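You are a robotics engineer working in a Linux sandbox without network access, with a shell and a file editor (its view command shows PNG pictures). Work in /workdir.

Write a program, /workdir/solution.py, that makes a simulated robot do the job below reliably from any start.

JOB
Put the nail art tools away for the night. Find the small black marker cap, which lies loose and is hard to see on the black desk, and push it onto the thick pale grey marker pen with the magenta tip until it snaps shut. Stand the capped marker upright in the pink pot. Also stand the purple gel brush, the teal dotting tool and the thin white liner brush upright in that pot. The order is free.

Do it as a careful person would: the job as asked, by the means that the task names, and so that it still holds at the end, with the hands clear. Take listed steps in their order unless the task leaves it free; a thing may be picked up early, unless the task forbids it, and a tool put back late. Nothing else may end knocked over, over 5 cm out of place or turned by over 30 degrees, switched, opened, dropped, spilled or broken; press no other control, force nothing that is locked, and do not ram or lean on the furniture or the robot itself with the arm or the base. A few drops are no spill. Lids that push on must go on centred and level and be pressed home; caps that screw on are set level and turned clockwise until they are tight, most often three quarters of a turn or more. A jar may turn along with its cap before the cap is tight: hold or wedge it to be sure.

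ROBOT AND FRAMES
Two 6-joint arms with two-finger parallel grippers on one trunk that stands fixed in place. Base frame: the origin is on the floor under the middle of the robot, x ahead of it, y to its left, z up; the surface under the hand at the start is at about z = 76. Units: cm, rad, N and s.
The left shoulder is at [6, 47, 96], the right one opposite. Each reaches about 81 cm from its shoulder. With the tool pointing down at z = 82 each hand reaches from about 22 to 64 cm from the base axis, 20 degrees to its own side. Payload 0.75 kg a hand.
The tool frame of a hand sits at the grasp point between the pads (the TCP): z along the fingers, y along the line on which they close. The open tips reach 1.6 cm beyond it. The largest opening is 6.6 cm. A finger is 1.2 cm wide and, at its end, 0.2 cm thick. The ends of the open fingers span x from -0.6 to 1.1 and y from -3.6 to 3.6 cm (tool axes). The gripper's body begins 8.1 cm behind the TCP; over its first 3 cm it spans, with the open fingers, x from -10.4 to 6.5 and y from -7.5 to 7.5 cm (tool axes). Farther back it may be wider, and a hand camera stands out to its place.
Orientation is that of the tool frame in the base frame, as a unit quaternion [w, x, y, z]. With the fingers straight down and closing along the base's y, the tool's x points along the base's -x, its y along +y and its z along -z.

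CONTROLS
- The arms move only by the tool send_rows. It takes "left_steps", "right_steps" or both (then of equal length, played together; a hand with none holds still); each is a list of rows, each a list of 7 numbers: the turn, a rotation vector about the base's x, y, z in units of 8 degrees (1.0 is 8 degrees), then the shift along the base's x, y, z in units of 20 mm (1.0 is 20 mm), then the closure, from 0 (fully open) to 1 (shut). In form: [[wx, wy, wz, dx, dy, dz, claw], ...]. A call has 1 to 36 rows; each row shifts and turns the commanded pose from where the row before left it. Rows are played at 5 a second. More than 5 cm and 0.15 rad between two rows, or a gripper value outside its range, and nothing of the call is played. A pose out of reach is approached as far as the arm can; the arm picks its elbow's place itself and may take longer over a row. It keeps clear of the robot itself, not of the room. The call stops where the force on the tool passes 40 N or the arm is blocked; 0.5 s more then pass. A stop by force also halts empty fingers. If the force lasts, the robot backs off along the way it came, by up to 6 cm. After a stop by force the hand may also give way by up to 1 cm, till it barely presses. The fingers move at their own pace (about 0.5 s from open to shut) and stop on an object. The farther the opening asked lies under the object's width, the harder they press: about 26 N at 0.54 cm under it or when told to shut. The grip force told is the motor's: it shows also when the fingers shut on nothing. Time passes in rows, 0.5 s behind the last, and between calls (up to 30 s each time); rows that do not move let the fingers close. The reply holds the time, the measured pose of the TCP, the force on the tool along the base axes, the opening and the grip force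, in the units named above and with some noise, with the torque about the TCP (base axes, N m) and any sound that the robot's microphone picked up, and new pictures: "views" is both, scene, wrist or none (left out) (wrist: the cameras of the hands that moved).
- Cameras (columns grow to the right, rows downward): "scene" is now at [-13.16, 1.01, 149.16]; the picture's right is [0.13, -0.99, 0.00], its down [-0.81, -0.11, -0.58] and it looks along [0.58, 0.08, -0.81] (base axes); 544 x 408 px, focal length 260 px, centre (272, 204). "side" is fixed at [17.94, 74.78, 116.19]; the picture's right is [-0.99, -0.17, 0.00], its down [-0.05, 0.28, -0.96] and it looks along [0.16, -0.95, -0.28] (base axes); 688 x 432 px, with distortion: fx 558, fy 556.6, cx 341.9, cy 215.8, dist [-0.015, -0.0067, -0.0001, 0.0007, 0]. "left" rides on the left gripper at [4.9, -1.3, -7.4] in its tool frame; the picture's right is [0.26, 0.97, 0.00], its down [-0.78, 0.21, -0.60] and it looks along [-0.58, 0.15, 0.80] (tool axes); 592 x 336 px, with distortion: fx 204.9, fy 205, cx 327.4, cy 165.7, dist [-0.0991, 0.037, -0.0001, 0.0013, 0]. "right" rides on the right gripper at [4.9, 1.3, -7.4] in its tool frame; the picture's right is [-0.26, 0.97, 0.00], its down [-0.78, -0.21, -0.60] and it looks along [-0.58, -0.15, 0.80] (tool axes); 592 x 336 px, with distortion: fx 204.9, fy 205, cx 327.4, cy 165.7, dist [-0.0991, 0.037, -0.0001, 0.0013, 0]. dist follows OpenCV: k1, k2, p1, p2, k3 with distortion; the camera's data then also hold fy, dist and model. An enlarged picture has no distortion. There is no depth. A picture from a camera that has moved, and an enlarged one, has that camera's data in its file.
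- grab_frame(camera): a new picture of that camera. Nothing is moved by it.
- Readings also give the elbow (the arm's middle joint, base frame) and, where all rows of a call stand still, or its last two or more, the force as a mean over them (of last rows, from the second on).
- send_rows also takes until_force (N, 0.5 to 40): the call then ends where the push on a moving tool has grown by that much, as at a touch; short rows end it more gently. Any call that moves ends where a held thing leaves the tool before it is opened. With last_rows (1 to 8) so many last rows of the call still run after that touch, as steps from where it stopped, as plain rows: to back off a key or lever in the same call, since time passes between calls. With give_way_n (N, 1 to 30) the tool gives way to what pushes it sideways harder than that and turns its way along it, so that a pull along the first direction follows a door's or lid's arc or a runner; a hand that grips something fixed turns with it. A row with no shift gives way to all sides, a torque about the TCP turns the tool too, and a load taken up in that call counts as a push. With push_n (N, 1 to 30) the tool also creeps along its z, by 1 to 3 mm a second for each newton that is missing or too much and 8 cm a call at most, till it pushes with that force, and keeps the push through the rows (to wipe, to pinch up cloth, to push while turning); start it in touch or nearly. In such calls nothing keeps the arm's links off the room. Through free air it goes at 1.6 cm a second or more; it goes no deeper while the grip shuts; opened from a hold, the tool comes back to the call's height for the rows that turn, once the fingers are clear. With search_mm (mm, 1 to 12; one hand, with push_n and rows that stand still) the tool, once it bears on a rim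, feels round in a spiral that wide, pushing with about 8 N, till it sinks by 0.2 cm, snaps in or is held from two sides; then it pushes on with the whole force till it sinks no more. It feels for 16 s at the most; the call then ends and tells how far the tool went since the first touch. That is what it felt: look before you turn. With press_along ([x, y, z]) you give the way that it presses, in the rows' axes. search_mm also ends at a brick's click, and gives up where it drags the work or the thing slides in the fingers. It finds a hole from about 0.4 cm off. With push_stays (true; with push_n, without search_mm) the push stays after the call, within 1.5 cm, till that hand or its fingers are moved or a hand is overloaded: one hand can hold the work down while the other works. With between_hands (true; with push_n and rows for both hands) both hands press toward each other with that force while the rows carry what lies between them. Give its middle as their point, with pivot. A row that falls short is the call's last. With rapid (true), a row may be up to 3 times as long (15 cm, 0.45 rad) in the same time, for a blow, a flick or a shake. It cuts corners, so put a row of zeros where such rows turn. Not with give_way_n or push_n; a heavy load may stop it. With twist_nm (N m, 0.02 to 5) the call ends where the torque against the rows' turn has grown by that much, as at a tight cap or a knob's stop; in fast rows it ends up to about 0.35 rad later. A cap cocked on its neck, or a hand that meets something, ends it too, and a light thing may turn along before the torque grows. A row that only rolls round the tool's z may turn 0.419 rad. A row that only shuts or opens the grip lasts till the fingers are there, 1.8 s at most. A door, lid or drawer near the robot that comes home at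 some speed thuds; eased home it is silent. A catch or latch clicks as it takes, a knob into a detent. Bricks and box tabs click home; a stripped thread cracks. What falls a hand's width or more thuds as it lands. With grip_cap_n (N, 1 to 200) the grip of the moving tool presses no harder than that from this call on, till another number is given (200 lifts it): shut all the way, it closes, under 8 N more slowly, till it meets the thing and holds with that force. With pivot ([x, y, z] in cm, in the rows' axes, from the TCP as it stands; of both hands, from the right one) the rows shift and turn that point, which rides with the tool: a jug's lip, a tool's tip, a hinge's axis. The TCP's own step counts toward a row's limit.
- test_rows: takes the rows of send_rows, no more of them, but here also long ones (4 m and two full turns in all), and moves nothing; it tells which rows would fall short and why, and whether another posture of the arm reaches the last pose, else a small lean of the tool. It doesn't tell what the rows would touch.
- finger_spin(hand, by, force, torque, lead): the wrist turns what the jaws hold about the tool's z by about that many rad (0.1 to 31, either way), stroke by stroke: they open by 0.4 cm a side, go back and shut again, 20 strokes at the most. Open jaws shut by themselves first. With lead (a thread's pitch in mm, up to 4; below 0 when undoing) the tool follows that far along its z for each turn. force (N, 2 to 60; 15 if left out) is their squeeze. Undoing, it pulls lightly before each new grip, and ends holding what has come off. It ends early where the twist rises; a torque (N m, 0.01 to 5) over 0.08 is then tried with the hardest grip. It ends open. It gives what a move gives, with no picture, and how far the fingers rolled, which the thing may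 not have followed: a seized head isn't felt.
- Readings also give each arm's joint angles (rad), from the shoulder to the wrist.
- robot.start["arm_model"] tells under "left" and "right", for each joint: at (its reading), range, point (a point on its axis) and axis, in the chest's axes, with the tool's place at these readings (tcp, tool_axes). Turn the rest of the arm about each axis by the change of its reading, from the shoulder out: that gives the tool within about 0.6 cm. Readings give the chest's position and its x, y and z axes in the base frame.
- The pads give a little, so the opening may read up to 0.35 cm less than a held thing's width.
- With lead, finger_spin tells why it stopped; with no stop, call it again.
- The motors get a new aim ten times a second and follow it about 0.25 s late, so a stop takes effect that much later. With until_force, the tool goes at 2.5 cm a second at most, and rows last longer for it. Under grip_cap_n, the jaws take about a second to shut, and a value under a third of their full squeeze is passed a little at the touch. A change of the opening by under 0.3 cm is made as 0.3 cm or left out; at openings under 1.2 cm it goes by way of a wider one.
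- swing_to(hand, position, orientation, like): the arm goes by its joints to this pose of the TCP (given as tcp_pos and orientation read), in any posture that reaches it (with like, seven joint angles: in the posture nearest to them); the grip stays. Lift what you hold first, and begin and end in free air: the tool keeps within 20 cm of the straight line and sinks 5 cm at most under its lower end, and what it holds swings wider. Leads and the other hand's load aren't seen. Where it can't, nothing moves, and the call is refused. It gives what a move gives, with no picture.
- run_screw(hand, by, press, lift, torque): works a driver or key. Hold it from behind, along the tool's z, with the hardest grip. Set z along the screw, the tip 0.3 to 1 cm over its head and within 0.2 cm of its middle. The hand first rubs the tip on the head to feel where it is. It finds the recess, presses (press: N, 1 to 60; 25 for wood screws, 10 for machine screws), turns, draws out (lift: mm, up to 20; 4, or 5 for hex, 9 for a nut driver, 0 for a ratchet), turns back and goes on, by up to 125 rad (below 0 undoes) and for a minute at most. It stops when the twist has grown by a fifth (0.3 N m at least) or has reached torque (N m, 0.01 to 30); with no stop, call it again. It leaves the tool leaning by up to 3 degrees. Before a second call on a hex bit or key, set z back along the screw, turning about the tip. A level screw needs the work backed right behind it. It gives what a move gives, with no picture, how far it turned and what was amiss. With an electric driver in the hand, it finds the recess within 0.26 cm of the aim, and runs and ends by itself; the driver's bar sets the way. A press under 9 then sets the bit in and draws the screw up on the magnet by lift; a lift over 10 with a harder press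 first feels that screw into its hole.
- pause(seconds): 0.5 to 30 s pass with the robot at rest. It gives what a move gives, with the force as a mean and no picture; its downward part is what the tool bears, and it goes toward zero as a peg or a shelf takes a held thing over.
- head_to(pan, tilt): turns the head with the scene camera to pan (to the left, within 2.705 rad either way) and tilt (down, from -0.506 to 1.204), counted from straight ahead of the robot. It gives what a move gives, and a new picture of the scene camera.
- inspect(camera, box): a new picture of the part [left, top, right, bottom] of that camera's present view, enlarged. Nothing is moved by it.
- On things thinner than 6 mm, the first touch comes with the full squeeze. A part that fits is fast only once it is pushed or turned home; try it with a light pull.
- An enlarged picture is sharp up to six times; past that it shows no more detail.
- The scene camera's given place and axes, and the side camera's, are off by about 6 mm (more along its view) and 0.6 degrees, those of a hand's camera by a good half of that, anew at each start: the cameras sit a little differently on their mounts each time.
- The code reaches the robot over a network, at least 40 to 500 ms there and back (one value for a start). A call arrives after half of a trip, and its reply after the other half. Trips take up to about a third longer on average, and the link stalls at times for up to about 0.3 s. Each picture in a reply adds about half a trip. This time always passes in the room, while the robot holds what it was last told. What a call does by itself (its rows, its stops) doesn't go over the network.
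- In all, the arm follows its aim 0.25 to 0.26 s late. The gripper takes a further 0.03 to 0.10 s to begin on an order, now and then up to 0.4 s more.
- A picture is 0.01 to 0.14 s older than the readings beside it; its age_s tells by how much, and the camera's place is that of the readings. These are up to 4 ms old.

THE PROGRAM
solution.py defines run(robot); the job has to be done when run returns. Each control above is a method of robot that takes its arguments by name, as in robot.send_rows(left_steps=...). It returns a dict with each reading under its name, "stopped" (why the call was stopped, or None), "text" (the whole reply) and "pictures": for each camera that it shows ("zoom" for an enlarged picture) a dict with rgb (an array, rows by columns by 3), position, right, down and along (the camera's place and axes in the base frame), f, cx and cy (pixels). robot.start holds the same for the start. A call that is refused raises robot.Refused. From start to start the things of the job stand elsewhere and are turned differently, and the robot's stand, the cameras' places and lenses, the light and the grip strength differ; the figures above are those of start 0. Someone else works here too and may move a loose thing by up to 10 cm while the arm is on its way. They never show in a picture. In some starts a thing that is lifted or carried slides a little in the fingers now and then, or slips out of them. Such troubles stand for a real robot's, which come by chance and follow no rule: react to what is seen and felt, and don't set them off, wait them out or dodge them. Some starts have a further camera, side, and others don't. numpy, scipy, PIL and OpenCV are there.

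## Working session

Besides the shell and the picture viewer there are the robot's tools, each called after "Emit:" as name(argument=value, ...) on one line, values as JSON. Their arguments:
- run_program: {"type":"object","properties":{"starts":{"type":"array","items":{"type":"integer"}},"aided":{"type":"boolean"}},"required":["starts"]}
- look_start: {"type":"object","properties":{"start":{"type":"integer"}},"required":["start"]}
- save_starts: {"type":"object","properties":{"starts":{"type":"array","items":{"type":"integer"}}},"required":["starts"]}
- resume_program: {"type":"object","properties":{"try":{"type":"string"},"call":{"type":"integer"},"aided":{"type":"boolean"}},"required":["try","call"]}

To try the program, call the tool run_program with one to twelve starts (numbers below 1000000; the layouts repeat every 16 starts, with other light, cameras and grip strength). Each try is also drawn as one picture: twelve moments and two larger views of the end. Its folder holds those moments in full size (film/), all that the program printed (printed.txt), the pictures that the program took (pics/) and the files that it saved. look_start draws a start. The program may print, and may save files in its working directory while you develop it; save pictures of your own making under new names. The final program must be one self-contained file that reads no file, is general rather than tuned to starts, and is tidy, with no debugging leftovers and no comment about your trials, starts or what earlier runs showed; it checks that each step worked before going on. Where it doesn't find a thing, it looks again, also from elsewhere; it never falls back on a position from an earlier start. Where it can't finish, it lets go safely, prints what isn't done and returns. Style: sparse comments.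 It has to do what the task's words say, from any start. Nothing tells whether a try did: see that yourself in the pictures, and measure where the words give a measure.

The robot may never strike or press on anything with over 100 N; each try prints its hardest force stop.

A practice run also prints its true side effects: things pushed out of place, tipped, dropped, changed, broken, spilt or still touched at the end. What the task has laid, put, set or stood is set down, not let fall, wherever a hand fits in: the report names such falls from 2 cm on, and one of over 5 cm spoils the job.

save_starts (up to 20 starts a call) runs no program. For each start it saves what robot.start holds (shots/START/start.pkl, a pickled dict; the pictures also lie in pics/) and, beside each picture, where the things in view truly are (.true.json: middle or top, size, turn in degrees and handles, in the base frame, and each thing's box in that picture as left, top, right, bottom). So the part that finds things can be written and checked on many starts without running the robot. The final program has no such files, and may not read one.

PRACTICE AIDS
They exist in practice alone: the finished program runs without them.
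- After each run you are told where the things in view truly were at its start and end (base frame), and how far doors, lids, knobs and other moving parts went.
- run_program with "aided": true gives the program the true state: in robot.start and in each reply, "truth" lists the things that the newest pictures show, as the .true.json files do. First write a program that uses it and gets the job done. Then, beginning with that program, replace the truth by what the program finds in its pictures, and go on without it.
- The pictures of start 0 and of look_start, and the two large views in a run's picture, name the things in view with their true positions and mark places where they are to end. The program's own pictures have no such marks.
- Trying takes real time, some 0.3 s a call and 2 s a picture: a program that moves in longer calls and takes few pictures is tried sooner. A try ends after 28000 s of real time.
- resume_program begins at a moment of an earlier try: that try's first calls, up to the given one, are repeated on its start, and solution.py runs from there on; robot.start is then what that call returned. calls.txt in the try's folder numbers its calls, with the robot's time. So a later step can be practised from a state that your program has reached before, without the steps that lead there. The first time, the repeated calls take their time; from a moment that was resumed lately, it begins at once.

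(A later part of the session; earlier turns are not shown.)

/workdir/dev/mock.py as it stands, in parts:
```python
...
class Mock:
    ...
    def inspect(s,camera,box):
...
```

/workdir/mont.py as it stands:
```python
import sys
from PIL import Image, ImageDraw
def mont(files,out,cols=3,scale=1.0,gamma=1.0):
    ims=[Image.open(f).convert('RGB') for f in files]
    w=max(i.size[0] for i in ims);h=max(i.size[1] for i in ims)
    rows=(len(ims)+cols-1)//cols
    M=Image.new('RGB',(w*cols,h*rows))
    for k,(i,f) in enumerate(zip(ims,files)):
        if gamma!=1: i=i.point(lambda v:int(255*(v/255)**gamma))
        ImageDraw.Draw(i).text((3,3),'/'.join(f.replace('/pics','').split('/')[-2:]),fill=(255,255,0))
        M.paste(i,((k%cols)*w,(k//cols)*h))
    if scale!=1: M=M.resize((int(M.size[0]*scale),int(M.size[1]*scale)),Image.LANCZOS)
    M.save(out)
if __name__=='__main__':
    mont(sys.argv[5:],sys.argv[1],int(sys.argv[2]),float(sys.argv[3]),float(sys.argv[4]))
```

```bash
cd /workdir; ls runs/023_start48/pics | grep png | tr '\n' ' '; echo; awk '{printf "%s:%s:%s ", $1, $2, substr($4,1,4)}' runs/023_start48/calls.txt | cut -c1-6000; echo; f=$(ls runs/023_start48/pics/*.json | tail -1); cat $f
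```

```text
000_left.png 000_right.png 000_scene.png 000_side.png 004_scene.png 005_zoom.png 008_zoom.png 011_zoom.png 014_zoom.png 018_zoom.png 021_zoom.png 024_zoom.png 027_zoom.png 033_zoom.png 035_zoom.png 039_zoom.png 042_zoom.png 045_zoom.png 048_zoom.png 050_zoom.png 053_zoom.png 055_zoom.png 056_zoom.png 057_zoom.png 058_zoom.png 061_zoom.png 063_zoom.png 066_zoom.png 071_zoom.png 075_zoom.png 082_zoom.png 083_zoom.png 084_zoom.png 087_zoom.png 088_zoom.png 089_zoom.png 094_zoom.png 098_zoom.png 107_zoom.png 111_zoom.png 112_zoom.png 119_zoom.png 120_zoom.png 122_zoom.png 123_zoom.png 133_zoom.png 134_zoom.png 143_zoom.png 144_zoom.png 145_zoom.png 149_zoom.png 150_zoom.png 156_zoom.png 157_zoom.png 158_zoom.png 162_zoom.png 166_zoom.png 172_zoom.png 180_zoom.png 181_zoom.png 182_zoom.png 186_zoom.png 187_zoom.png 193_zoom.png 194_zoom.png 195_zoom.png 197_zoom.png 201_zoom.png 205_zoom.png 209_zoom.png 214_zoom.png 217_zoom.png 224_zoom.png 225_zoom.png 226_zoom.png 230_zoom.png 231_zoom.png 237_zoom.png 238_zoom.png 239_zoom.png 241_zoom.png 245_zoom.png 249_zoom.png 258_zoom.png 259_zoom.png 260_zoom.png 268_zoom.png 269_zoom.png 270_zoom.png 280_zoom.png 284_zoom.png 287_zoom.png 294_zoom.png 295_zoom.png 296_zoom.png 309_zoom.png 310_zoom.png 311_zoom.png 321_zoom.png 325_zoom.png 328_zoom.png 336_zoom.png 337_zoom.png 338_zoom.png 350_zoom.png 351_zoom.png 352_zoom.png 360_zoom.png 364_zoom.png 367_zoom.png 377_zoom.png 378_zoom.png 379_zoom.png 387_zoom.png 388_zoom.png 393_zoom.png 394_zoom.png 395_zoom.png 
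1:3.0:send 2:6.0:send 3:7.5:head 4:8.0:insp 5:16.9:send 6:17.3:insp 7:23.5:send 8:23.8:insp 9:31.1:send 10:31.4:insp 11:40.0:send 12:41.2:send 13:41.6:insp 14:46.4:send 15:46.7:insp 16:51.5:send 17:51.9:insp 18:56.7:send 19:57.0:insp 20:63.1:send 21:71.4:send 22:72.4:send 23:72.7:insp 24:76.3:send 25:76.6:insp 26:81.9:send 27:82.2:insp 28:90.8:send 29:91.2:insp 30:99.7:send 31:100.0:insp 32:105.8:send 33:106.2:insp 34:111.2:send 35:111.5:insp 36:117.1:send 37:119.2:insp 38:119.9:insp 39:120.4:insp 40:120.8:insp 41:121.3:insp 42:129.8:send 43:130.1:insp 44:134.0:send 45:134.3:insp 46:138.1:send 47:138.4:insp 48:147.9:send 49:151.6:send 50:152.8:send 51:153.1:insp 52:155.3:send 53:157.9:send 54:158.3:insp 55:160.1:send 56:161.9:send 57:163.9:send 58:169.7:send 59:170.9:send 60:171.2:insp 61:171.7:insp 62:172.1:insp 63:174.0:send 64:175.8:send 65:176.2:insp 66:176.6:insp 67:177.1:insp 68:179.4:send 69:182.8:send 70:184.1:send 71:184.4:insp 72:186.4:send 73:188.9:send 74:189.2:insp 75:192.0:send 76:193.2:send 77:194.4:send 78:196.2:send 79:198.2:send 80:203.0:send 81:204.6:send 82:204.9:insp 83:206.7:send 84:208.5:send 85:209.8:send 86:210.1:insp 87:210.6:insp 88:213.3:send 89:216.3:send 90:218.3:send 91:219.5:send 92:220.7:send 93:221.1:insp 94:221.5:insp 95:224.0:send 96:224.3:insp 97:224.7:insp 98:226.4:send 99:227.8:send 100:229.2:send 101:230.6:send 102:232.0:send 103:233.3:send 104:235.2:send 105:238.4:send 106:238.7:insp 107:239.2:insp 108:242.8:send 109:244.8:send 110:253.7:send 111:257.1:send 112:258.5:send 113:262.3:send 114:262.6:insp 115:263.1:insp 116:263.6:insp 117:265.4:send 118:268.6:send 119:270.3:send 120:270.6:insp 121:271.1:insp 122:273.1:send 123:276.1:send 124:280.8:send 125:282.6:send 126:282.9:insp 127:283.3:insp 128:283.8:insp 129:287.7:send 130:289.5:send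 131:289.8:insp 132:293.2:send 133:296.3:send 134:297.5:send 135:297.8:insp 136:300.0:send 137:302.6:send 138:303.8:send 139:305.0:send 140:305.3:insp 141:307.3:send 142:309.1:send 143:311.2:send 144:317.7:send 145:319.1:send 146:322.7:send 147:323.1:insp 148:323.5:insp 149:324.0:insp 150:326.2:send 151:328.8:send 152:330.6:send 153:331.0:insp 154:331.4:insp 155:333.5:send 156:336.7:send 157:342.6:send 158:344.4:send 159:344.7:insp 160:345.1:insp 161:345.6:insp 162:349.8:send 163:350.0:insp 164:353.3:send 165:358.0:send 166:359.2:send 167:359.5:insp 168:361.5:send 169:364.2:send 170:364.5:insp 171:367.2:send 172:371.8:send 173:373.6:send 174:373.9:insp 175:377.1:send 176:381.1:send 177:382.7:send 178:383.0:insp 179:385.0:send 180:387.6:send 181:387.9:insp 182:389.7:send 183:391.5:send 184:393.8:send 185:401.5:send 186:405.2:send 187:405.5:insp 188:405.9:insp 189:406.4:insp 190:408.5:send 191:411.5:send 192:413.1:send 193:413.4:insp 194:413.9:insp 195:416.0:send 196:419.2:send 197:424.2:send 198:426.1:send 199:426.4:insp 200:426.8:insp 201:427.3:insp 202:431.4:send 203:431.7:insp 204:434.3:send 205:437.3:send 206:438.6:send 207:438.9:insp 208:441.0:send 209:443.6:send 210:444.9:send 211:445.2:insp 212:447.2:send 213:449.0:send 214:451.0:send 215:460.1:send 216:461.5:send 217:462.9:send 218:466.6:send 219:466.9:insp 220:467.5:insp 221:467.9:insp 222:470.1:send 223:472.7:send 224:474.1:send 225:475.6:send 226:478.7:send 227:480.9:send 228:481.1:insp 229:481.6:insp 230:482.0:insp 231:490.9:send 232:492.1:send 233:494.3:send 234:496.2:send 235:499.4:send 236:503.2:send 237:504.3:swin 238:506.9:send 239:507.2:insp 240:510.4:send 241:514.2:send 242:515.6:send 243:516.0:insp 244:518.1:send 245:520.7:send 246:521.0:insp 247:523.0:send 248:524.9:send 249:527.1:send 250:535.7:send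 251:539.3:send 252:539.6:insp 253:540.1:insp 254:540.6:insp 255:542.3:send 256:545.0:send 257:546.2:send 258:547.4:send 259:548.6:send 260:549.8:send 261:551.0:send 262:552.3:send 263:553.5:send 264:556.5:send 265:559.4:send 266:559.7:insp 267:560.2:insp 268:560.6:insp 269:569.4:send 270:570.6:send 271:572.0:send 272:575.5:send 273:577.3:send 274:580.5:send 275:584.3:send 276:586.1:send 277:586.5:insp 278:590.1:send 279:593.9:send 280:595.3:send 281:595.6:insp 282:597.8:send 283:600.4:send 284:600.8:insp 285:602.6:send 286:603.8:send 287:605.6:send 288:607.8:send 289:616.7:send 290:620.6:send 291:620.9:insp 292:621.3:insp 293:621.8:insp 294:623.8:send 295:626.4:send 296:627.6:send 297:628.8:send 298:630.0:send 299:631.3:send 300:632.5:send 301:633.7:send 302:634.9:send 303:638.1:send 304:641.1:send 305:641.4:insp 306:641.9:insp 307:642.3:insp 308:650.6:send 309:653.2:send 310:655.1:send 311:658.3:send 312:662.1:send 313:663.9:send 314:664.2:insp 315:667.5:send 316:671.4:send 317:672.8:send 318:673.1:insp 319:675.2:send 320:677.9:send 321:678.2:insp 322:680.2:send 323:681.4:send 324:683.3:send 325:685.5:send 326:687.4:send 327:696.2:send 328:697.3:send 329:701.0:send 330:701.3:insp 331:701.8:insp 332:702.2:insp 333:704.0:send 334:706.6:send 335:707.8:send 336:709.0:send 337:710.4:send 338:712.0:send 339:713.3:send 340:713.6:insp 341:714.1:insp 342:716.1:send 343:719.4:send 344:724.8:send 345:726.6:send 346:726.9:insp 347:727.4:insp 348:727.8:insp 349:732.1:send 

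{"position": [-12.97, -0.01, 149.3], "right": [-0.0013, -1.0, 0.0], "down": [-0.8027, 0.001, -0.5963], "along": [0.5963, -0.0008, -0.8027], "f": 1282.6, "cx": 320.0, "cy": 348.0, "age_s": 0.02}
```

```bash
cd /workdir; P=runs/023_start48/pics; python3 mont.py v/m.png 3 0.66 0.7 $P/249_zoom.png $P/258_zoom.png $P/259_zoom.png $P/260_zoom.png $P/268_zoom.png $P/269_zoom.png $P/270_zoom.png $P/280_zoom.png $P/284_zoom.png; python3 mont.py v/m2.png 3 0.66 0.7 $P/294_zoom.png $P/295_zoom.png $P/296_zoom.png $P/309_zoom.png $P/310_zoom.png $P/311_zoom.png $P/336_zoom.png $P/337_zoom.png $P/338_zoom.png $P/350_zoom.png $P/351_zoom.png $P/352_zoom.png
```

```text
(no output)
```

View /workdir/v/m.png

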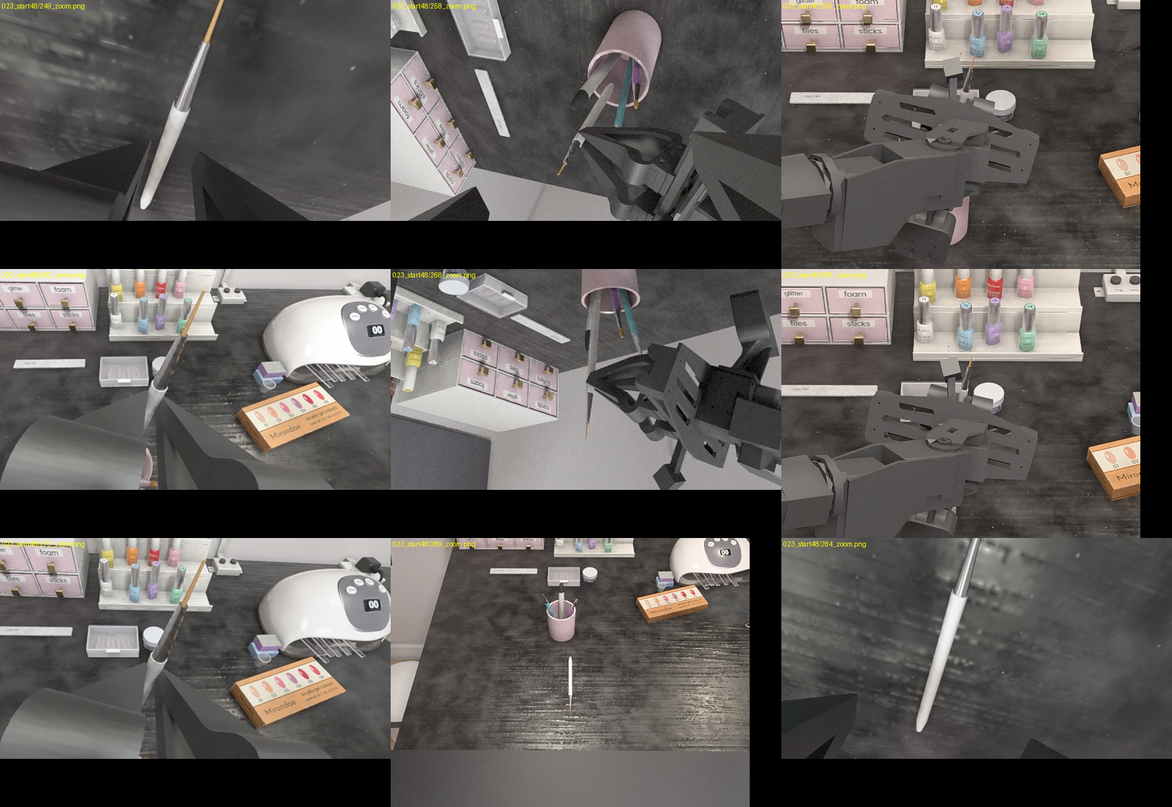

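View /workdir/v/m2.png

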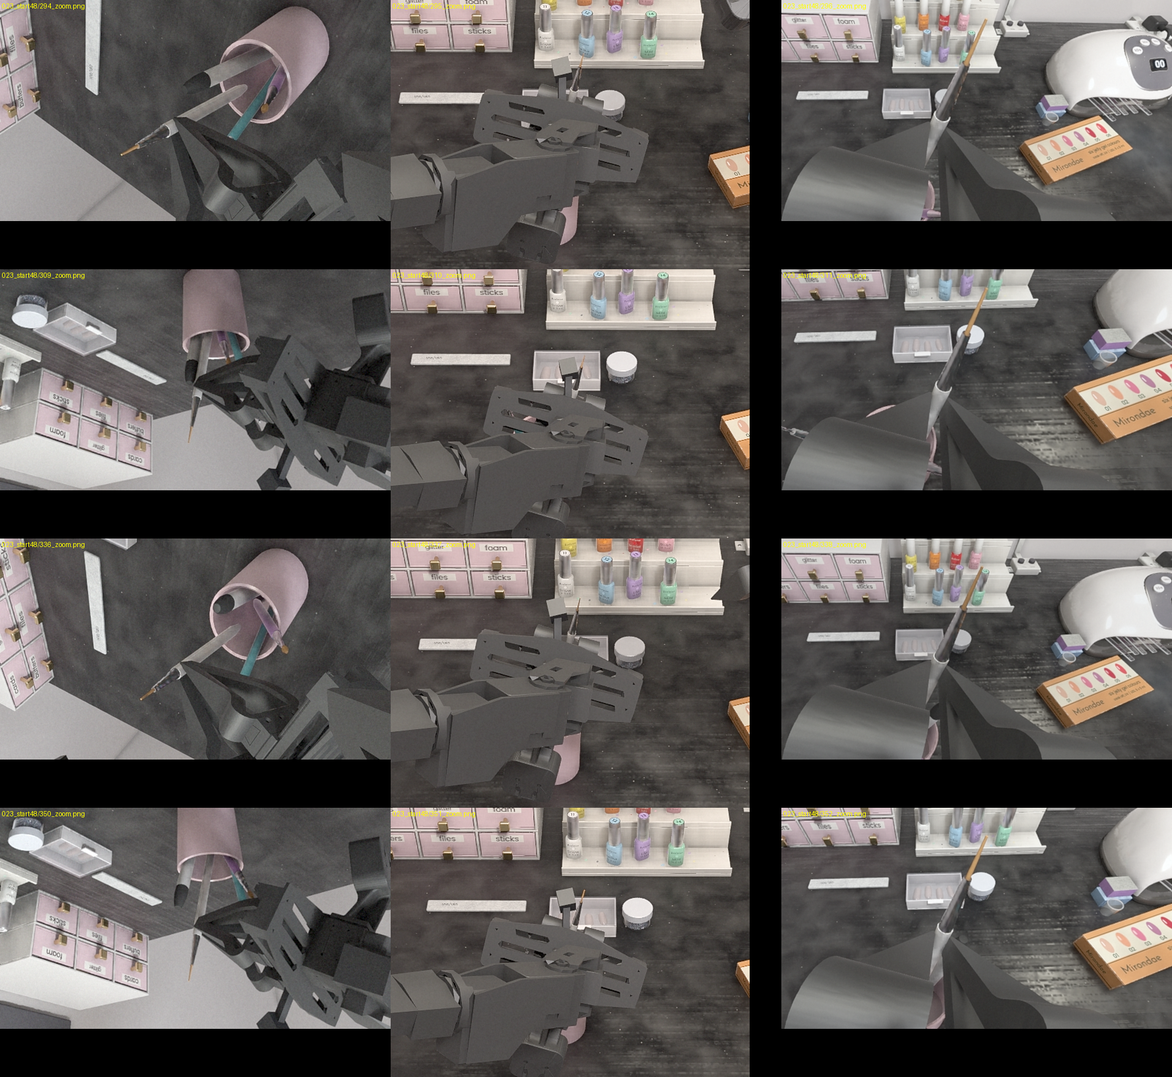

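```bash
cd /workdir; sed -n 1,175p dev/p2_vision.py
```

```text
# ---------------------------------------------------------------- things

class Thing:
    """A solid of revolution: radius over the distance from its base, and where it was last seen."""

    def __init__(self, name, colour, profile, length=None, tip=None):
        self.name, self.colour, self.tip = name, colour, tip
        self.profile = np.array(profile, float)
        self.body = self.profile[-1, 0]
        self.length = length or self.body
        self.radius = self.profile[:, 1].max()
        self.is_rod = self.length > 10
        self.base = self.axis = None
        self.state = 'lost'

    @property
    def pose(self):
        return self.base, self.axis

    @pose.setter
    def pose(self, pose):
        self.base, self.axis = pose

    def at(self, s):
        return self.base + np.multiply.outer(s, self.axis)

    def beads(self, pose=None):
        """Spheres (x, y, z, radius) that stand for it where clearances are reckoned."""
        base, axis = pose or self.pose
        if self.radius > 2:
            ring = heading(np.arange(20) * np.pi / 10) * (self.radius - 0.2)
            points = np.concatenate([base + ring + Z * h for h in span(0.3, self.length - 0.25, 1.2)])
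            return np.c_[points, np.full(len(points), 0.25)]
        s = span(0.3, self.length - 0.2, 0.6)
        return np.c_[base + np.outer(s, axis), np.interp(s, *self.profile.T, right=0.6 if self.tip == 'black' else 0.3)]

    def lying(self, x):
        """Poses on the desk from the middle's x, y and the heading."""
        axis = heading(x[..., 2])
        return x * [1, 1, 0] + Z * (DESK + self.radius) - axis * self.body / 2, axis

    def standing(self, x):
        base = x[..., :1] * X + x[..., 1:2] * Y + Z * DESK
        return base, base * 0 + Z

    def on_desk(self, pose=None):
        """The way it rests on the desk, and the numbers that say where."""
        base, axis = pose or self.pose
        if abs(axis[2]) > 0.7:
            return self.standing, base[:2]
        return self.lying, np.r_[(base + axis * self.body / 2)[:2], bearing(axis)]


def make_things():
    handle = [(0, 0.2), (1.2, 0.4), (10.5, 0.4)]
    return {thing.name: thing for thing in (
        Thing('marker', 'white', [(0, 0.38), (0.3, 0.56), (10.1, 0.58)], 11.8, 'magenta'),
        Thing('gel brush', 'purple', handle, 14.2, 'tan'),
        Thing('dotting tool', 'teal', handle, 14.5),
        Thing('liner brush', 'white', handle, 14.6, 'tan'),
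        Thing('cap', 'black', [(0, 0.61), (0.8, 0.61), (1.65, 0.47), (2.2, 0.3)]),
        Thing('pot', 'pink', [(0, 3.05), (7.5, 3.3)]))}


POT_FLOOR, POT_MOUTH = 0.5, 2.9
NECK, CAP_MOUTH = 0.46, 0.58
HAIR, HAIR_ROOT = 0.09, 13.1
FULL_OPENING = 6.6
FINGERTIP = np.array([0.36, 0, 1.6])
FINGERTIP_HALF_WIDTH = 0.51
GRIPPER_BODY = [[(-2.2, 2.2), (-7.7, 7.7), (-10.5, -7.6)], [(-3.6, 3.6), (-4.5, 4.5), (-10.5, -7.6)],
                [(-11.6, -3), (-2.5, 2.5), (-15.2, -9.8)], [(-3.8, 3), (-3, 3), (-23, -10)],
                [(2, 6.7), (-3.2, 3.2), (-11, -9)], [(2, 6.7), (-3.2, 3.2), (-9, -7.2)]]


def finger_section(side, opening, z):
    depth = FINGERTIP[2] - z
    xs = FINGERTIP[0] - FINGERTIP_HALF_WIDTH - 0.4 * min(depth, 6.5), FINGERTIP[0] + FINGERTIP_HALF_WIDTH + 0.235 * depth
    ys = opening / 2 + 0.078 * depth, opening / 2 + 0.19 + 0.47 * min(depth, 6.5)
    return grid(xs, side * np.array(ys), [z])


@functools.cache
def hand_shape(opening):
    """The gripper as convex parts of eight corners each in the tool frame: ten of the fingers, then the body."""
    levels = (1.6, 0.6, -0.6, -2.2, -4.6, -7.6)
    fingers = [np.r_[finger_section(side, opening, a), finger_section(side, opening, b)]
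               for a, b in zip(levels, levels[1:]) for side in (-1, 1)]
    return np.array(fingers + [grid(*box) for box in GRIPPER_BODY])


# ---------------------------------------------------------------- pictures

HUES = {'purple': (283, 24, 0.42), 'teal': (183, 32, 0.45), 'tan': (32, 18, 0.45), 'pink': (338, 36, 0.17)}


class View:
    """An undistorted picture, placed by the present calibration of the camera that took it."""

    def __init__(self, picture, camera, blocks=(), pot=None):
        self.rgb = picture['rgb'].astype(np.float32) * camera.balance
        self.f, self.centre, self.drift = picture['f'], np.array([picture['cx'], picture['cy']]), np.zeros(2)
        self.camera, self.reading, self.pot, self.maps = camera, camera.reading(picture), pot, {}
        self.place()
        self.depth = np.full(self.rgb.shape[:2], 1e3, np.float32)
        for corners in sorted(blocks, key=lambda corners: -norm(corners.mean(0) - self.eye)):
            if ((corners - self.eye) @ self.axes[:, 2]).min() > 1:
                distance = norm(corners.mean(0) - self.eye)
                hull = cv2.convexHull(self.project(corners).astype(np.int32))
                cv2.fillConvexPoly(self.depth, hull, distance)
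                cv2.polylines(self.depth, [hull], True, distance, int(2 * self.f * camera.doubt / distance) + 1)

    def place(self):
        self.eye, self.axes = self.camera.placed(self.reading)

    def project(self, points):
        local = (points - self.eye) @ self.axes
        return self.centre + self.f * (local[..., :2] / np.maximum(local[..., 2:], 0.5) + self.drift)

    def scale(self, point):
        """Pixels to the centimetre at a point."""
        return self.f / max((point - self.eye) @ self.axes[:, 2], 0.5)

    def signal(self, colour):
        """A map that is higher on things of this colour than around them."""
        if colour not in self.maps:
            rgb = cv2.GaussianBlur(self.rgb, (0, 0), 0.8)
            high, low = rgb.max(2), rgb.min(2)
            if colour == 'black':
                value = -2.5 * np.log(ndimage.grey_opening(rgb.mean(2), 5) + 8)
            elif colour in ('white', 'rim'):
                value = np.log(np.maximum(2 * low - high, 0) + 25)
            elif colour == 'magenta':
                red, green, blue = np.moveaxis(rgb, 2, 0)
                excess = red - green - 1.5 * np.maximum(blue - red, 0) - np.maximum(green - blue, 0)
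                value = np.clip(2.2 * excess / (red + 12), 0, 1)
            else:
                hue, width, saturation = HUES[colour]
                off = (cv2.cvtColor(rgb, cv2.COLOR_RGB2HSV)[..., 0] - hue + 180) % 360 - 180
                value = np.minimum((high - low) / (high + 45) / saturation, 1) * np.clip(2 - 1.5 * abs(off) / width, 0, 1)
                value *= np.clip((high - 25) / 45, 0, 1)
            self.maps[colour] = value.astype(np.float32)
        return self.maps[colour]

    def sample(self, colour, pixels):
        return ndimage.map_coordinates(self.signal(colour), np.moveaxis(pixels[..., ::-1] - 0.5, -1, 0), order=1, mode='nearest')

    def value(self, colour, points):
        return self.sample(colour, self.project(points))

    def shows(self, points, colour=None):
        """Which points are in the picture and not behind a hand or the pot. Black is lost in front of a hand too."""
        ray = points - self.eye
        at = np.moveaxis(self.project(points)[..., ::-1] - 0.5, -1, 0)
        seen = ndimage.map_coordinates(self.depth, at, order=0) > (500 if colour == 'black' else norm(ray))
        if self.pot is not None and colour not in ('pink', 'rim'):
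            flat, offset = ray[..., :2], (self.pot.base - self.eye)[:2]
            square = dot(flat, flat) + 1e-9
            middle = flat @ offset / square
            half = middle ** 2 - (offset @ offset - self.pot.radius ** 2) / square
            for t in (middle - np.sqrt(abs(half)), middle + np.sqrt(abs(half))):
                seen &= (half < 0) | (t < 0) | (t > 1) | (self.eye[2] + t * ray[..., 2] > DESK + self.pot.length)
        return seen


def white_balance(rgb):
    """Gains that make the mostly grey room of a wide picture neutral."""
    rgb = cv2.blur(rgb.astype(np.float32), (5, 5)).reshape(-1, 3)
    rgb = rgb[(rgb.mean(1) > 25) & (rgb.max(1) < 235)]
    if len(rgb) < 500:
        return np.ones(3, np.float32)
    return np.clip(1 / np.median(rgb / rgb.mean(1, keepdims=True), 0), 0.75, 1.3).astype(np.float32)


# ---------------------------------------------------------------- finding things
```

```bash
cd /workdir; cat > solution.py <<'EOF'
import numpy as np, cv2
def run(robot):
    s = robot.start
    print({k: s[k] for k in s if k.startswith('left') or k in ('stopped',)})
    seen = {}
    for t in s.get('truth', []): seen[t['name']] = t
    for cam in ('scene', 'right', 'left', 'side'):
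        try: r = robot.grab_frame(camera=cam)
        except Exception as e: print(e); continue
        for t in r.get('truth', []): seen[t['name']] = t
    for n in ('marker pen', 'gel brush', 'dotting tool', 'liner brush', 'brush pot'):
        t = seen.get(n)
        if t: print({k: v for k, v in t.items() if k not in ('box', 'boxes')})
    robot.inspect(camera='right', box=[180, 0, 500, 182])
    try: robot.inspect(camera='side', box=[100, 150, 330, 300])
    except Exception as e: print(e)
EOF
```

```text
(no output)
```

Emit:
resume_program(try="023_start48", call=225, aided=true)

```text
start 48: the program ran to its end; ended at 478 s after 6 calls; force stops 1, the hardest at 40 N; side effects: liner brush is still touched; gel brush is still touched; picture: runs/025_start48/film.png
truly, at the start (base frame, cm): marker pen middle [39.1, 5.0, 76.6], turned -90.0 degrees; brush pot middle [52.6, 2.2, 79.8], turned -162.0 degrees; gel brush middle [30.9, 13.0, 76.4], turned -90.0 degrees; dotting tool middle [30.7, -9.0, 76.4], turned -90.0 degrees; liner brush middle [45.7, 17.0, 76.4], turned -90.0 degrees; marker cap middle [45.0, -8.0, 77.1], turned -90.0 degrees; gel polish box lid middle [61.4, -25.8, 77.9], turned to -0.0 degrees (shut 0.0, open 150.0); gel polish box middle [61.6, -25.7, 76.9], turned -72.0 degrees; mixing cup middle [67.9, -23.8, 76.8], turned -90.0 degrees; jar lid middle [72.0, -5.0, 78.1], turned -90.0 degrees
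truly, at the end (base frame, cm): marker pen middle [54.6, 2.2, 82.3], turned 93.0 degrees; brush pot middle [52.6, 2.2, 79.8], turned -162.0 degrees; gel brush middle [51.0, 0.5, 83.2], turned -70.0 degrees; dotting tool middle [52.0, 4.6, 83.5], turned 52.0 degrees; liner brush middle [53.2, -1.0, 88.3], turned 0.0 degrees; marker cap middle [55.6, 2.2, 87.6], turned 75.0 degrees; nail tip case lid middle [71.9, 2.0, 77.9], turned to -0.0 degrees (shut 0.0, open 115.0); jar lid middle [72.0, -5.0, 78.1], turned -90.0 degrees; nail tip case middle [72.0, 2.0, 76.9], turned -90.0 degrees; false nail tip middle [72.0, 1.2, 76.4], turned 4.0 degrees; false nail tip middle [72.4, -0.6, 76.4], turned 10.0 degrees; false nail tip middle [72.4, 3.0, 76.4], turned -2.0 degrees; false nail tip middle [72.0, 4.8, 76.4], turned -8.0 degrees; gel polish box lid middle [61.4, -25.8, 77.9], turned to -0.0 degrees (shut 0.0, open 150.0); gel polish box middle [61.6, -25.7, 76.9], turned -72.0 degrees; mixing cup middle [67.9, -23.8, 76.8], turned -90.0 degrees
truly, parts that move: gel polish box lid turns from 0 (shut) to 150 (open) degrees: -0 at the start, -0 to -0 on the way, -0 at the end; nail tip case lid turns from 0 (shut) to 115 (open) degrees: -0 at the start, -0 to -0 on the way, -0 at the end
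{'stopped': 'stopped in row 2 (left hand): the force on the tool passed its limit at 40 N (the readings are from after the stop); the commanded pose is now the measured one', 'left_tcp_pos': [52.1, -0.32, 90.26], 'left_orientation': [-0.025, 0.842, -0.102, 0.529], 'left_contact_force': [-5.0, 8.2, 0.1], 'left_torque': [-0.13, 0.07, -0.25], 'left_gripper_width': 0.69, 'left_grasp_force': 22.6, 'left_joint angles': [1.021, 0.853, 0.0, 1.136, -1.323, 0.85, -1.562], 'left_elbow': [19.9, 24.42, 111.19], "left joints allow a turn about the tool's z of": [1.396, -4.538]}
{'name': 'marker pen', 'centre': [54.6, 2.2, 82.3], 'size': [1.2, 1.2, 11.8], 'yaw': 93.0, 'tilt': 11, 'foot_top_z': [76.4, 88.2]}
{'name': 'gel brush', 'centre': [51.0, 0.5, 83.2], 'size': [0.8, 0.8, 14.2], 'yaw': -70.0, 'tilt': 19, 'foot_top_z': [76.3, 90.0]}
{'name': 'dotting tool', 'centre': [52.0, 4.6, 83.5], 'size': [0.8, 0.8, 14.5], 'yaw': 52.0, 'tilt': 14, 'foot_top_z': [76.3, 90.6]}
{'name': 'liner brush', 'centre': [53.2, -1.0, 88.3], 'size': [0.8, 0.8, 14.6], 'yaw': 0.0, 'tilt': 10, 'foot_top_z': [81.1, 95.6]}
{'name': 'brush pot', 'centre': [52.6, 2.2, 79.8], 'size': [6.6, 6.3, 7.5], 'yaw': -162.0, 'tilt': 0, 'foot_top_z': [76.0, 83.5]}
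```

Emit:
resume_program(try="023_start48", call=263, aided=true)

```text
start 48: the program ran to its end; ended at 556 s after 6 calls; force stops 1, the hardest at 40 N; side effects: liner brush is still touched; gel brush is still touched; picture: runs/026_start48/film.png
truly, at the start (base frame, cm): marker pen middle [39.1, 5.0, 76.6], turned -90.0 degrees; brush pot middle [52.6, 2.2, 79.8], turned -162.0 degrees; gel brush middle [30.9, 13.0, 76.4], turned -90.0 degrees; dotting tool middle [30.7, -9.0, 76.4], turned -90.0 degrees; liner brush middle [45.7, 17.0, 76.4], turned -90.0 degrees; marker cap middle [45.0, -8.0, 77.1], turned -90.0 degrees; gel polish box lid middle [61.4, -25.8, 77.9], turned to -0.0 degrees (shut 0.0, open 150.0); gel polish box middle [61.6, -25.7, 76.9], turned -72.0 degrees; mixing cup middle [67.9, -23.8, 76.8], turned -90.0 degrees; jar lid middle [72.0, -5.0, 78.1], turned -90.0 degrees
truly, at the end (base frame, cm): marker pen middle [54.0, 0.9, 82.2], turned 99.0 degrees; brush pot middle [52.9, 2.5, 79.7], turned -164.0 degrees; gel brush middle [51.8, 1.3, 82.2], turned -70.0 degrees; dotting tool middle [52.2, 4.8, 83.5], turned 50.0 degrees; liner brush middle [53.1, -0.7, 86.7], turned -2.0 degrees; marker cap middle [54.0, -0.7, 87.3], turned 81.0 degrees; nail tip case lid middle [71.9, 2.0, 77.9], turned to -0.0 degrees (shut 0.0, open 115.0); jar lid middle [72.0, -5.0, 78.1], turned -90.0 degrees; nail tip case middle [72.0, 2.0, 76.9], turned -90.0 degrees; false nail tip middle [72.0, 1.2, 76.4], turned 4.0 degrees; false nail tip middle [72.4, -0.6, 76.4], turned 10.0 degrees; false nail tip middle [72.4, 3.0, 76.4], turned -2.0 degrees; false nail tip middle [72.0, 4.8, 76.4], turned -8.0 degrees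; gel polish box lid middle [61.4, -25.8, 77.9], turned to -0.0 degrees (shut 0.0, open 150.0); gel polish box middle [61.6, -25.7, 76.9], turned -72.0 degrees; mixing cup middle [67.9, -23.8, 76.8], turned -90.0 degrees
truly, parts that move: gel polish box lid turns from 0 (shut) to 150 (open) degrees: -0 at the start, -0 to -0 on the way, -0 at the end; nail tip case lid turns from 0 (shut) to 115 (open) degrees: -0 at the start, -0 to -0 on the way, -0 at the end
{'stopped': None, 'left_tcp_pos': [51.99, -0.14, 88.6], 'left_orientation': [-0.029, 0.838, -0.106, 0.534], 'left_contact_force': [-10.5, -3.3, 34.7], 'left_torque': [-0.42, 0.72, -0.11], 'left_gripper_width': 0.69, 'left_grasp_force': 22.6, 'left_joint angles': [1.023, 0.878, 0.0, 1.159, -1.375, 0.846, -1.504], 'left_elbow': [20.0, 24.12, 110.59], "left joints allow a turn about the tool's z of": [1.396, -4.538]}
{'name': 'marker pen', 'centre': [54.0, 0.9, 82.2], 'size': [1.2, 1.2, 11.8], 'yaw': 99.0, 'tilt': 17, 'foot_top_z': [76.4, 88.0]}
{'name': 'gel brush', 'centre': [51.8, 1.3, 82.2], 'size': [0.8, 0.8, 14.2], 'yaw': -70.0, 'tilt': 36, 'foot_top_z': [76.2, 88.3]}
{'name': 'dotting tool', 'centre': [52.2, 4.8, 83.5], 'size': [0.8, 0.8, 14.5], 'yaw': 50.0, 'tilt': 14, 'foot_top_z': [76.3, 90.6]}
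{'name': 'liner brush', 'centre': [53.0, -0.7, 86.7], 'size': [0.8, 0.8, 14.6], 'yaw': -2.0, 'tilt': 11, 'foot_top_z': [79.5, 94.0]}
{'name': 'brush pot', 'centre': [52.8, 2.5, 79.7], 'size': [6.6, 6.3, 7.5], 'yaw': -163.0, 'tilt': 0, 'foot_top_z': [76.0, 83.5]}
```

Emit:
resume_program(try="023_start48", call=265, aided=true)

```text
start 48: the program ran to its end; ended at 562 s after 6 calls; force stops 0; side effects: liner brush is still touched; picture: runs/027_start48/film.png
truly, at the start (base frame, cm): marker pen middle [39.1, 5.0, 76.6], turned -90.0 degrees; brush pot middle [52.6, 2.2, 79.8], turned -162.0 degrees; gel brush middle [30.9, 13.0, 76.4], turned -90.0 degrees; dotting tool middle [30.7, -9.0, 76.4], turned -90.0 degrees; liner brush middle [45.7, 17.0, 76.4], turned -90.0 degrees; marker cap middle [45.0, -8.0, 77.1], turned -90.0 degrees; gel polish box lid middle [61.4, -25.8, 77.9], turned to -0.0 degrees (shut 0.0, open 150.0); gel polish box middle [61.6, -25.7, 76.9], turned -72.0 degrees; mixing cup middle [67.9, -23.8, 76.8], turned -90.0 degrees; jar lid middle [72.0, -5.0, 78.1], turned -90.0 degrees
truly, at the end (base frame, cm): marker pen middle [54.8, 2.6, 82.2], turned 103.0 degrees; brush pot middle [53.8, 4.2, 79.8], turned -161.0 degrees; gel brush middle [52.4, 3.4, 82.4], turned -69.0 degrees; dotting tool middle [52.8, 6.4, 83.5], turned 52.0 degrees; liner brush middle [54.0, 1.9, 86.8], turned 0.0 degrees; marker cap middle [54.7, 1.0, 87.3], turned 84.0 degrees; nail tip case lid middle [71.9, 2.0, 77.9], turned to -0.0 degrees (shut 0.0, open 115.0); nail tip case middle [72.0, 2.0, 76.9], turned -90.0 degrees; jar lid middle [72.0, -5.0, 78.1], turned -90.0 degrees; false nail tip middle [72.0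, 1.2, 76.4], turned 4.0 degrees; false nail tip middle [72.0, 4.8, 76.4], turned -8.0 degrees; false nail tip middle [72.4, 3.0, 76.4], turned -2.0 degrees; false nail tip middle [72.4, -0.6, 76.4], turned 10.0 degrees; emery board middle [75.0, 16.0, 76.2], turned -90.0 degrees; gel polish box lid middle [61.4, -25.8, 77.9], turned to -0.0 degrees (shut 0.0, open 150.0); gel polish box middle [61.6, -25.7, 76.9], turned -72.0 degrees
truly, parts that move: gel polish box lid turns from 0 (shut) to 150 (open) degrees: -0 at the start, -0 to -0 on the way, -0 at the end; nail tip case lid turns from 0 (shut) to 115 (open) degrees: -0 at the start, -0 to -0 on the way, -0 at the end
{'stopped': None, 'left_tcp_pos': [52.67, 1.79, 88.71], 'left_orientation': [-0.063, 0.858, -0.113, 0.498], 'left_contact_force': [-1.3, -1.6, -4.0], 'left_torque': [-0.31, 0.01, -0.34], 'left_gripper_width': 0.69, 'left_grasp_force': 22.6, 'left_joint angles': [0.995, 0.857, 0.0, 1.145, -1.239, 0.876, -1.676], 'left_elbow': [20.5, 24.72, 111.19], "left joints allow a turn about the tool's z of": [1.222, -4.712]}
{'name': 'marker pen', 'centre': [54.8, 2.6, 82.2], 'size': [1.2, 1.2, 11.8], 'yaw': 103.0, 'tilt': 18, 'foot_top_z': [76.4, 88.0]}
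{'name': 'gel brush', 'centre': [52.5, 3.3, 82.4], 'size': [0.8, 0.8, 14.2], 'yaw': -69.0, 'tilt': 35, 'foot_top_z': [76.2, 88.5]}
{'name': 'dotting tool', 'centre': [52.8, 6.4, 83.5], 'size': [0.8, 0.8, 14.5], 'yaw': 52.0, 'tilt': 15, 'foot_top_z': [76.3, 90.6]}
{'name': 'liner brush', 'centre': [54.0, 1.8, 86.7], 'size': [0.8, 0.8, 14.6], 'yaw': 0.0, 'tilt': 15, 'foot_top_z': [79.6, 93.9]}
{'name': 'brush pot', 'centre': [53.8, 4.2, 79.8], 'size': [6.6, 6.3, 7.5], 'yaw': -161.0, 'tilt': 0, 'foot_top_z': [76.0, 83.5]}
```

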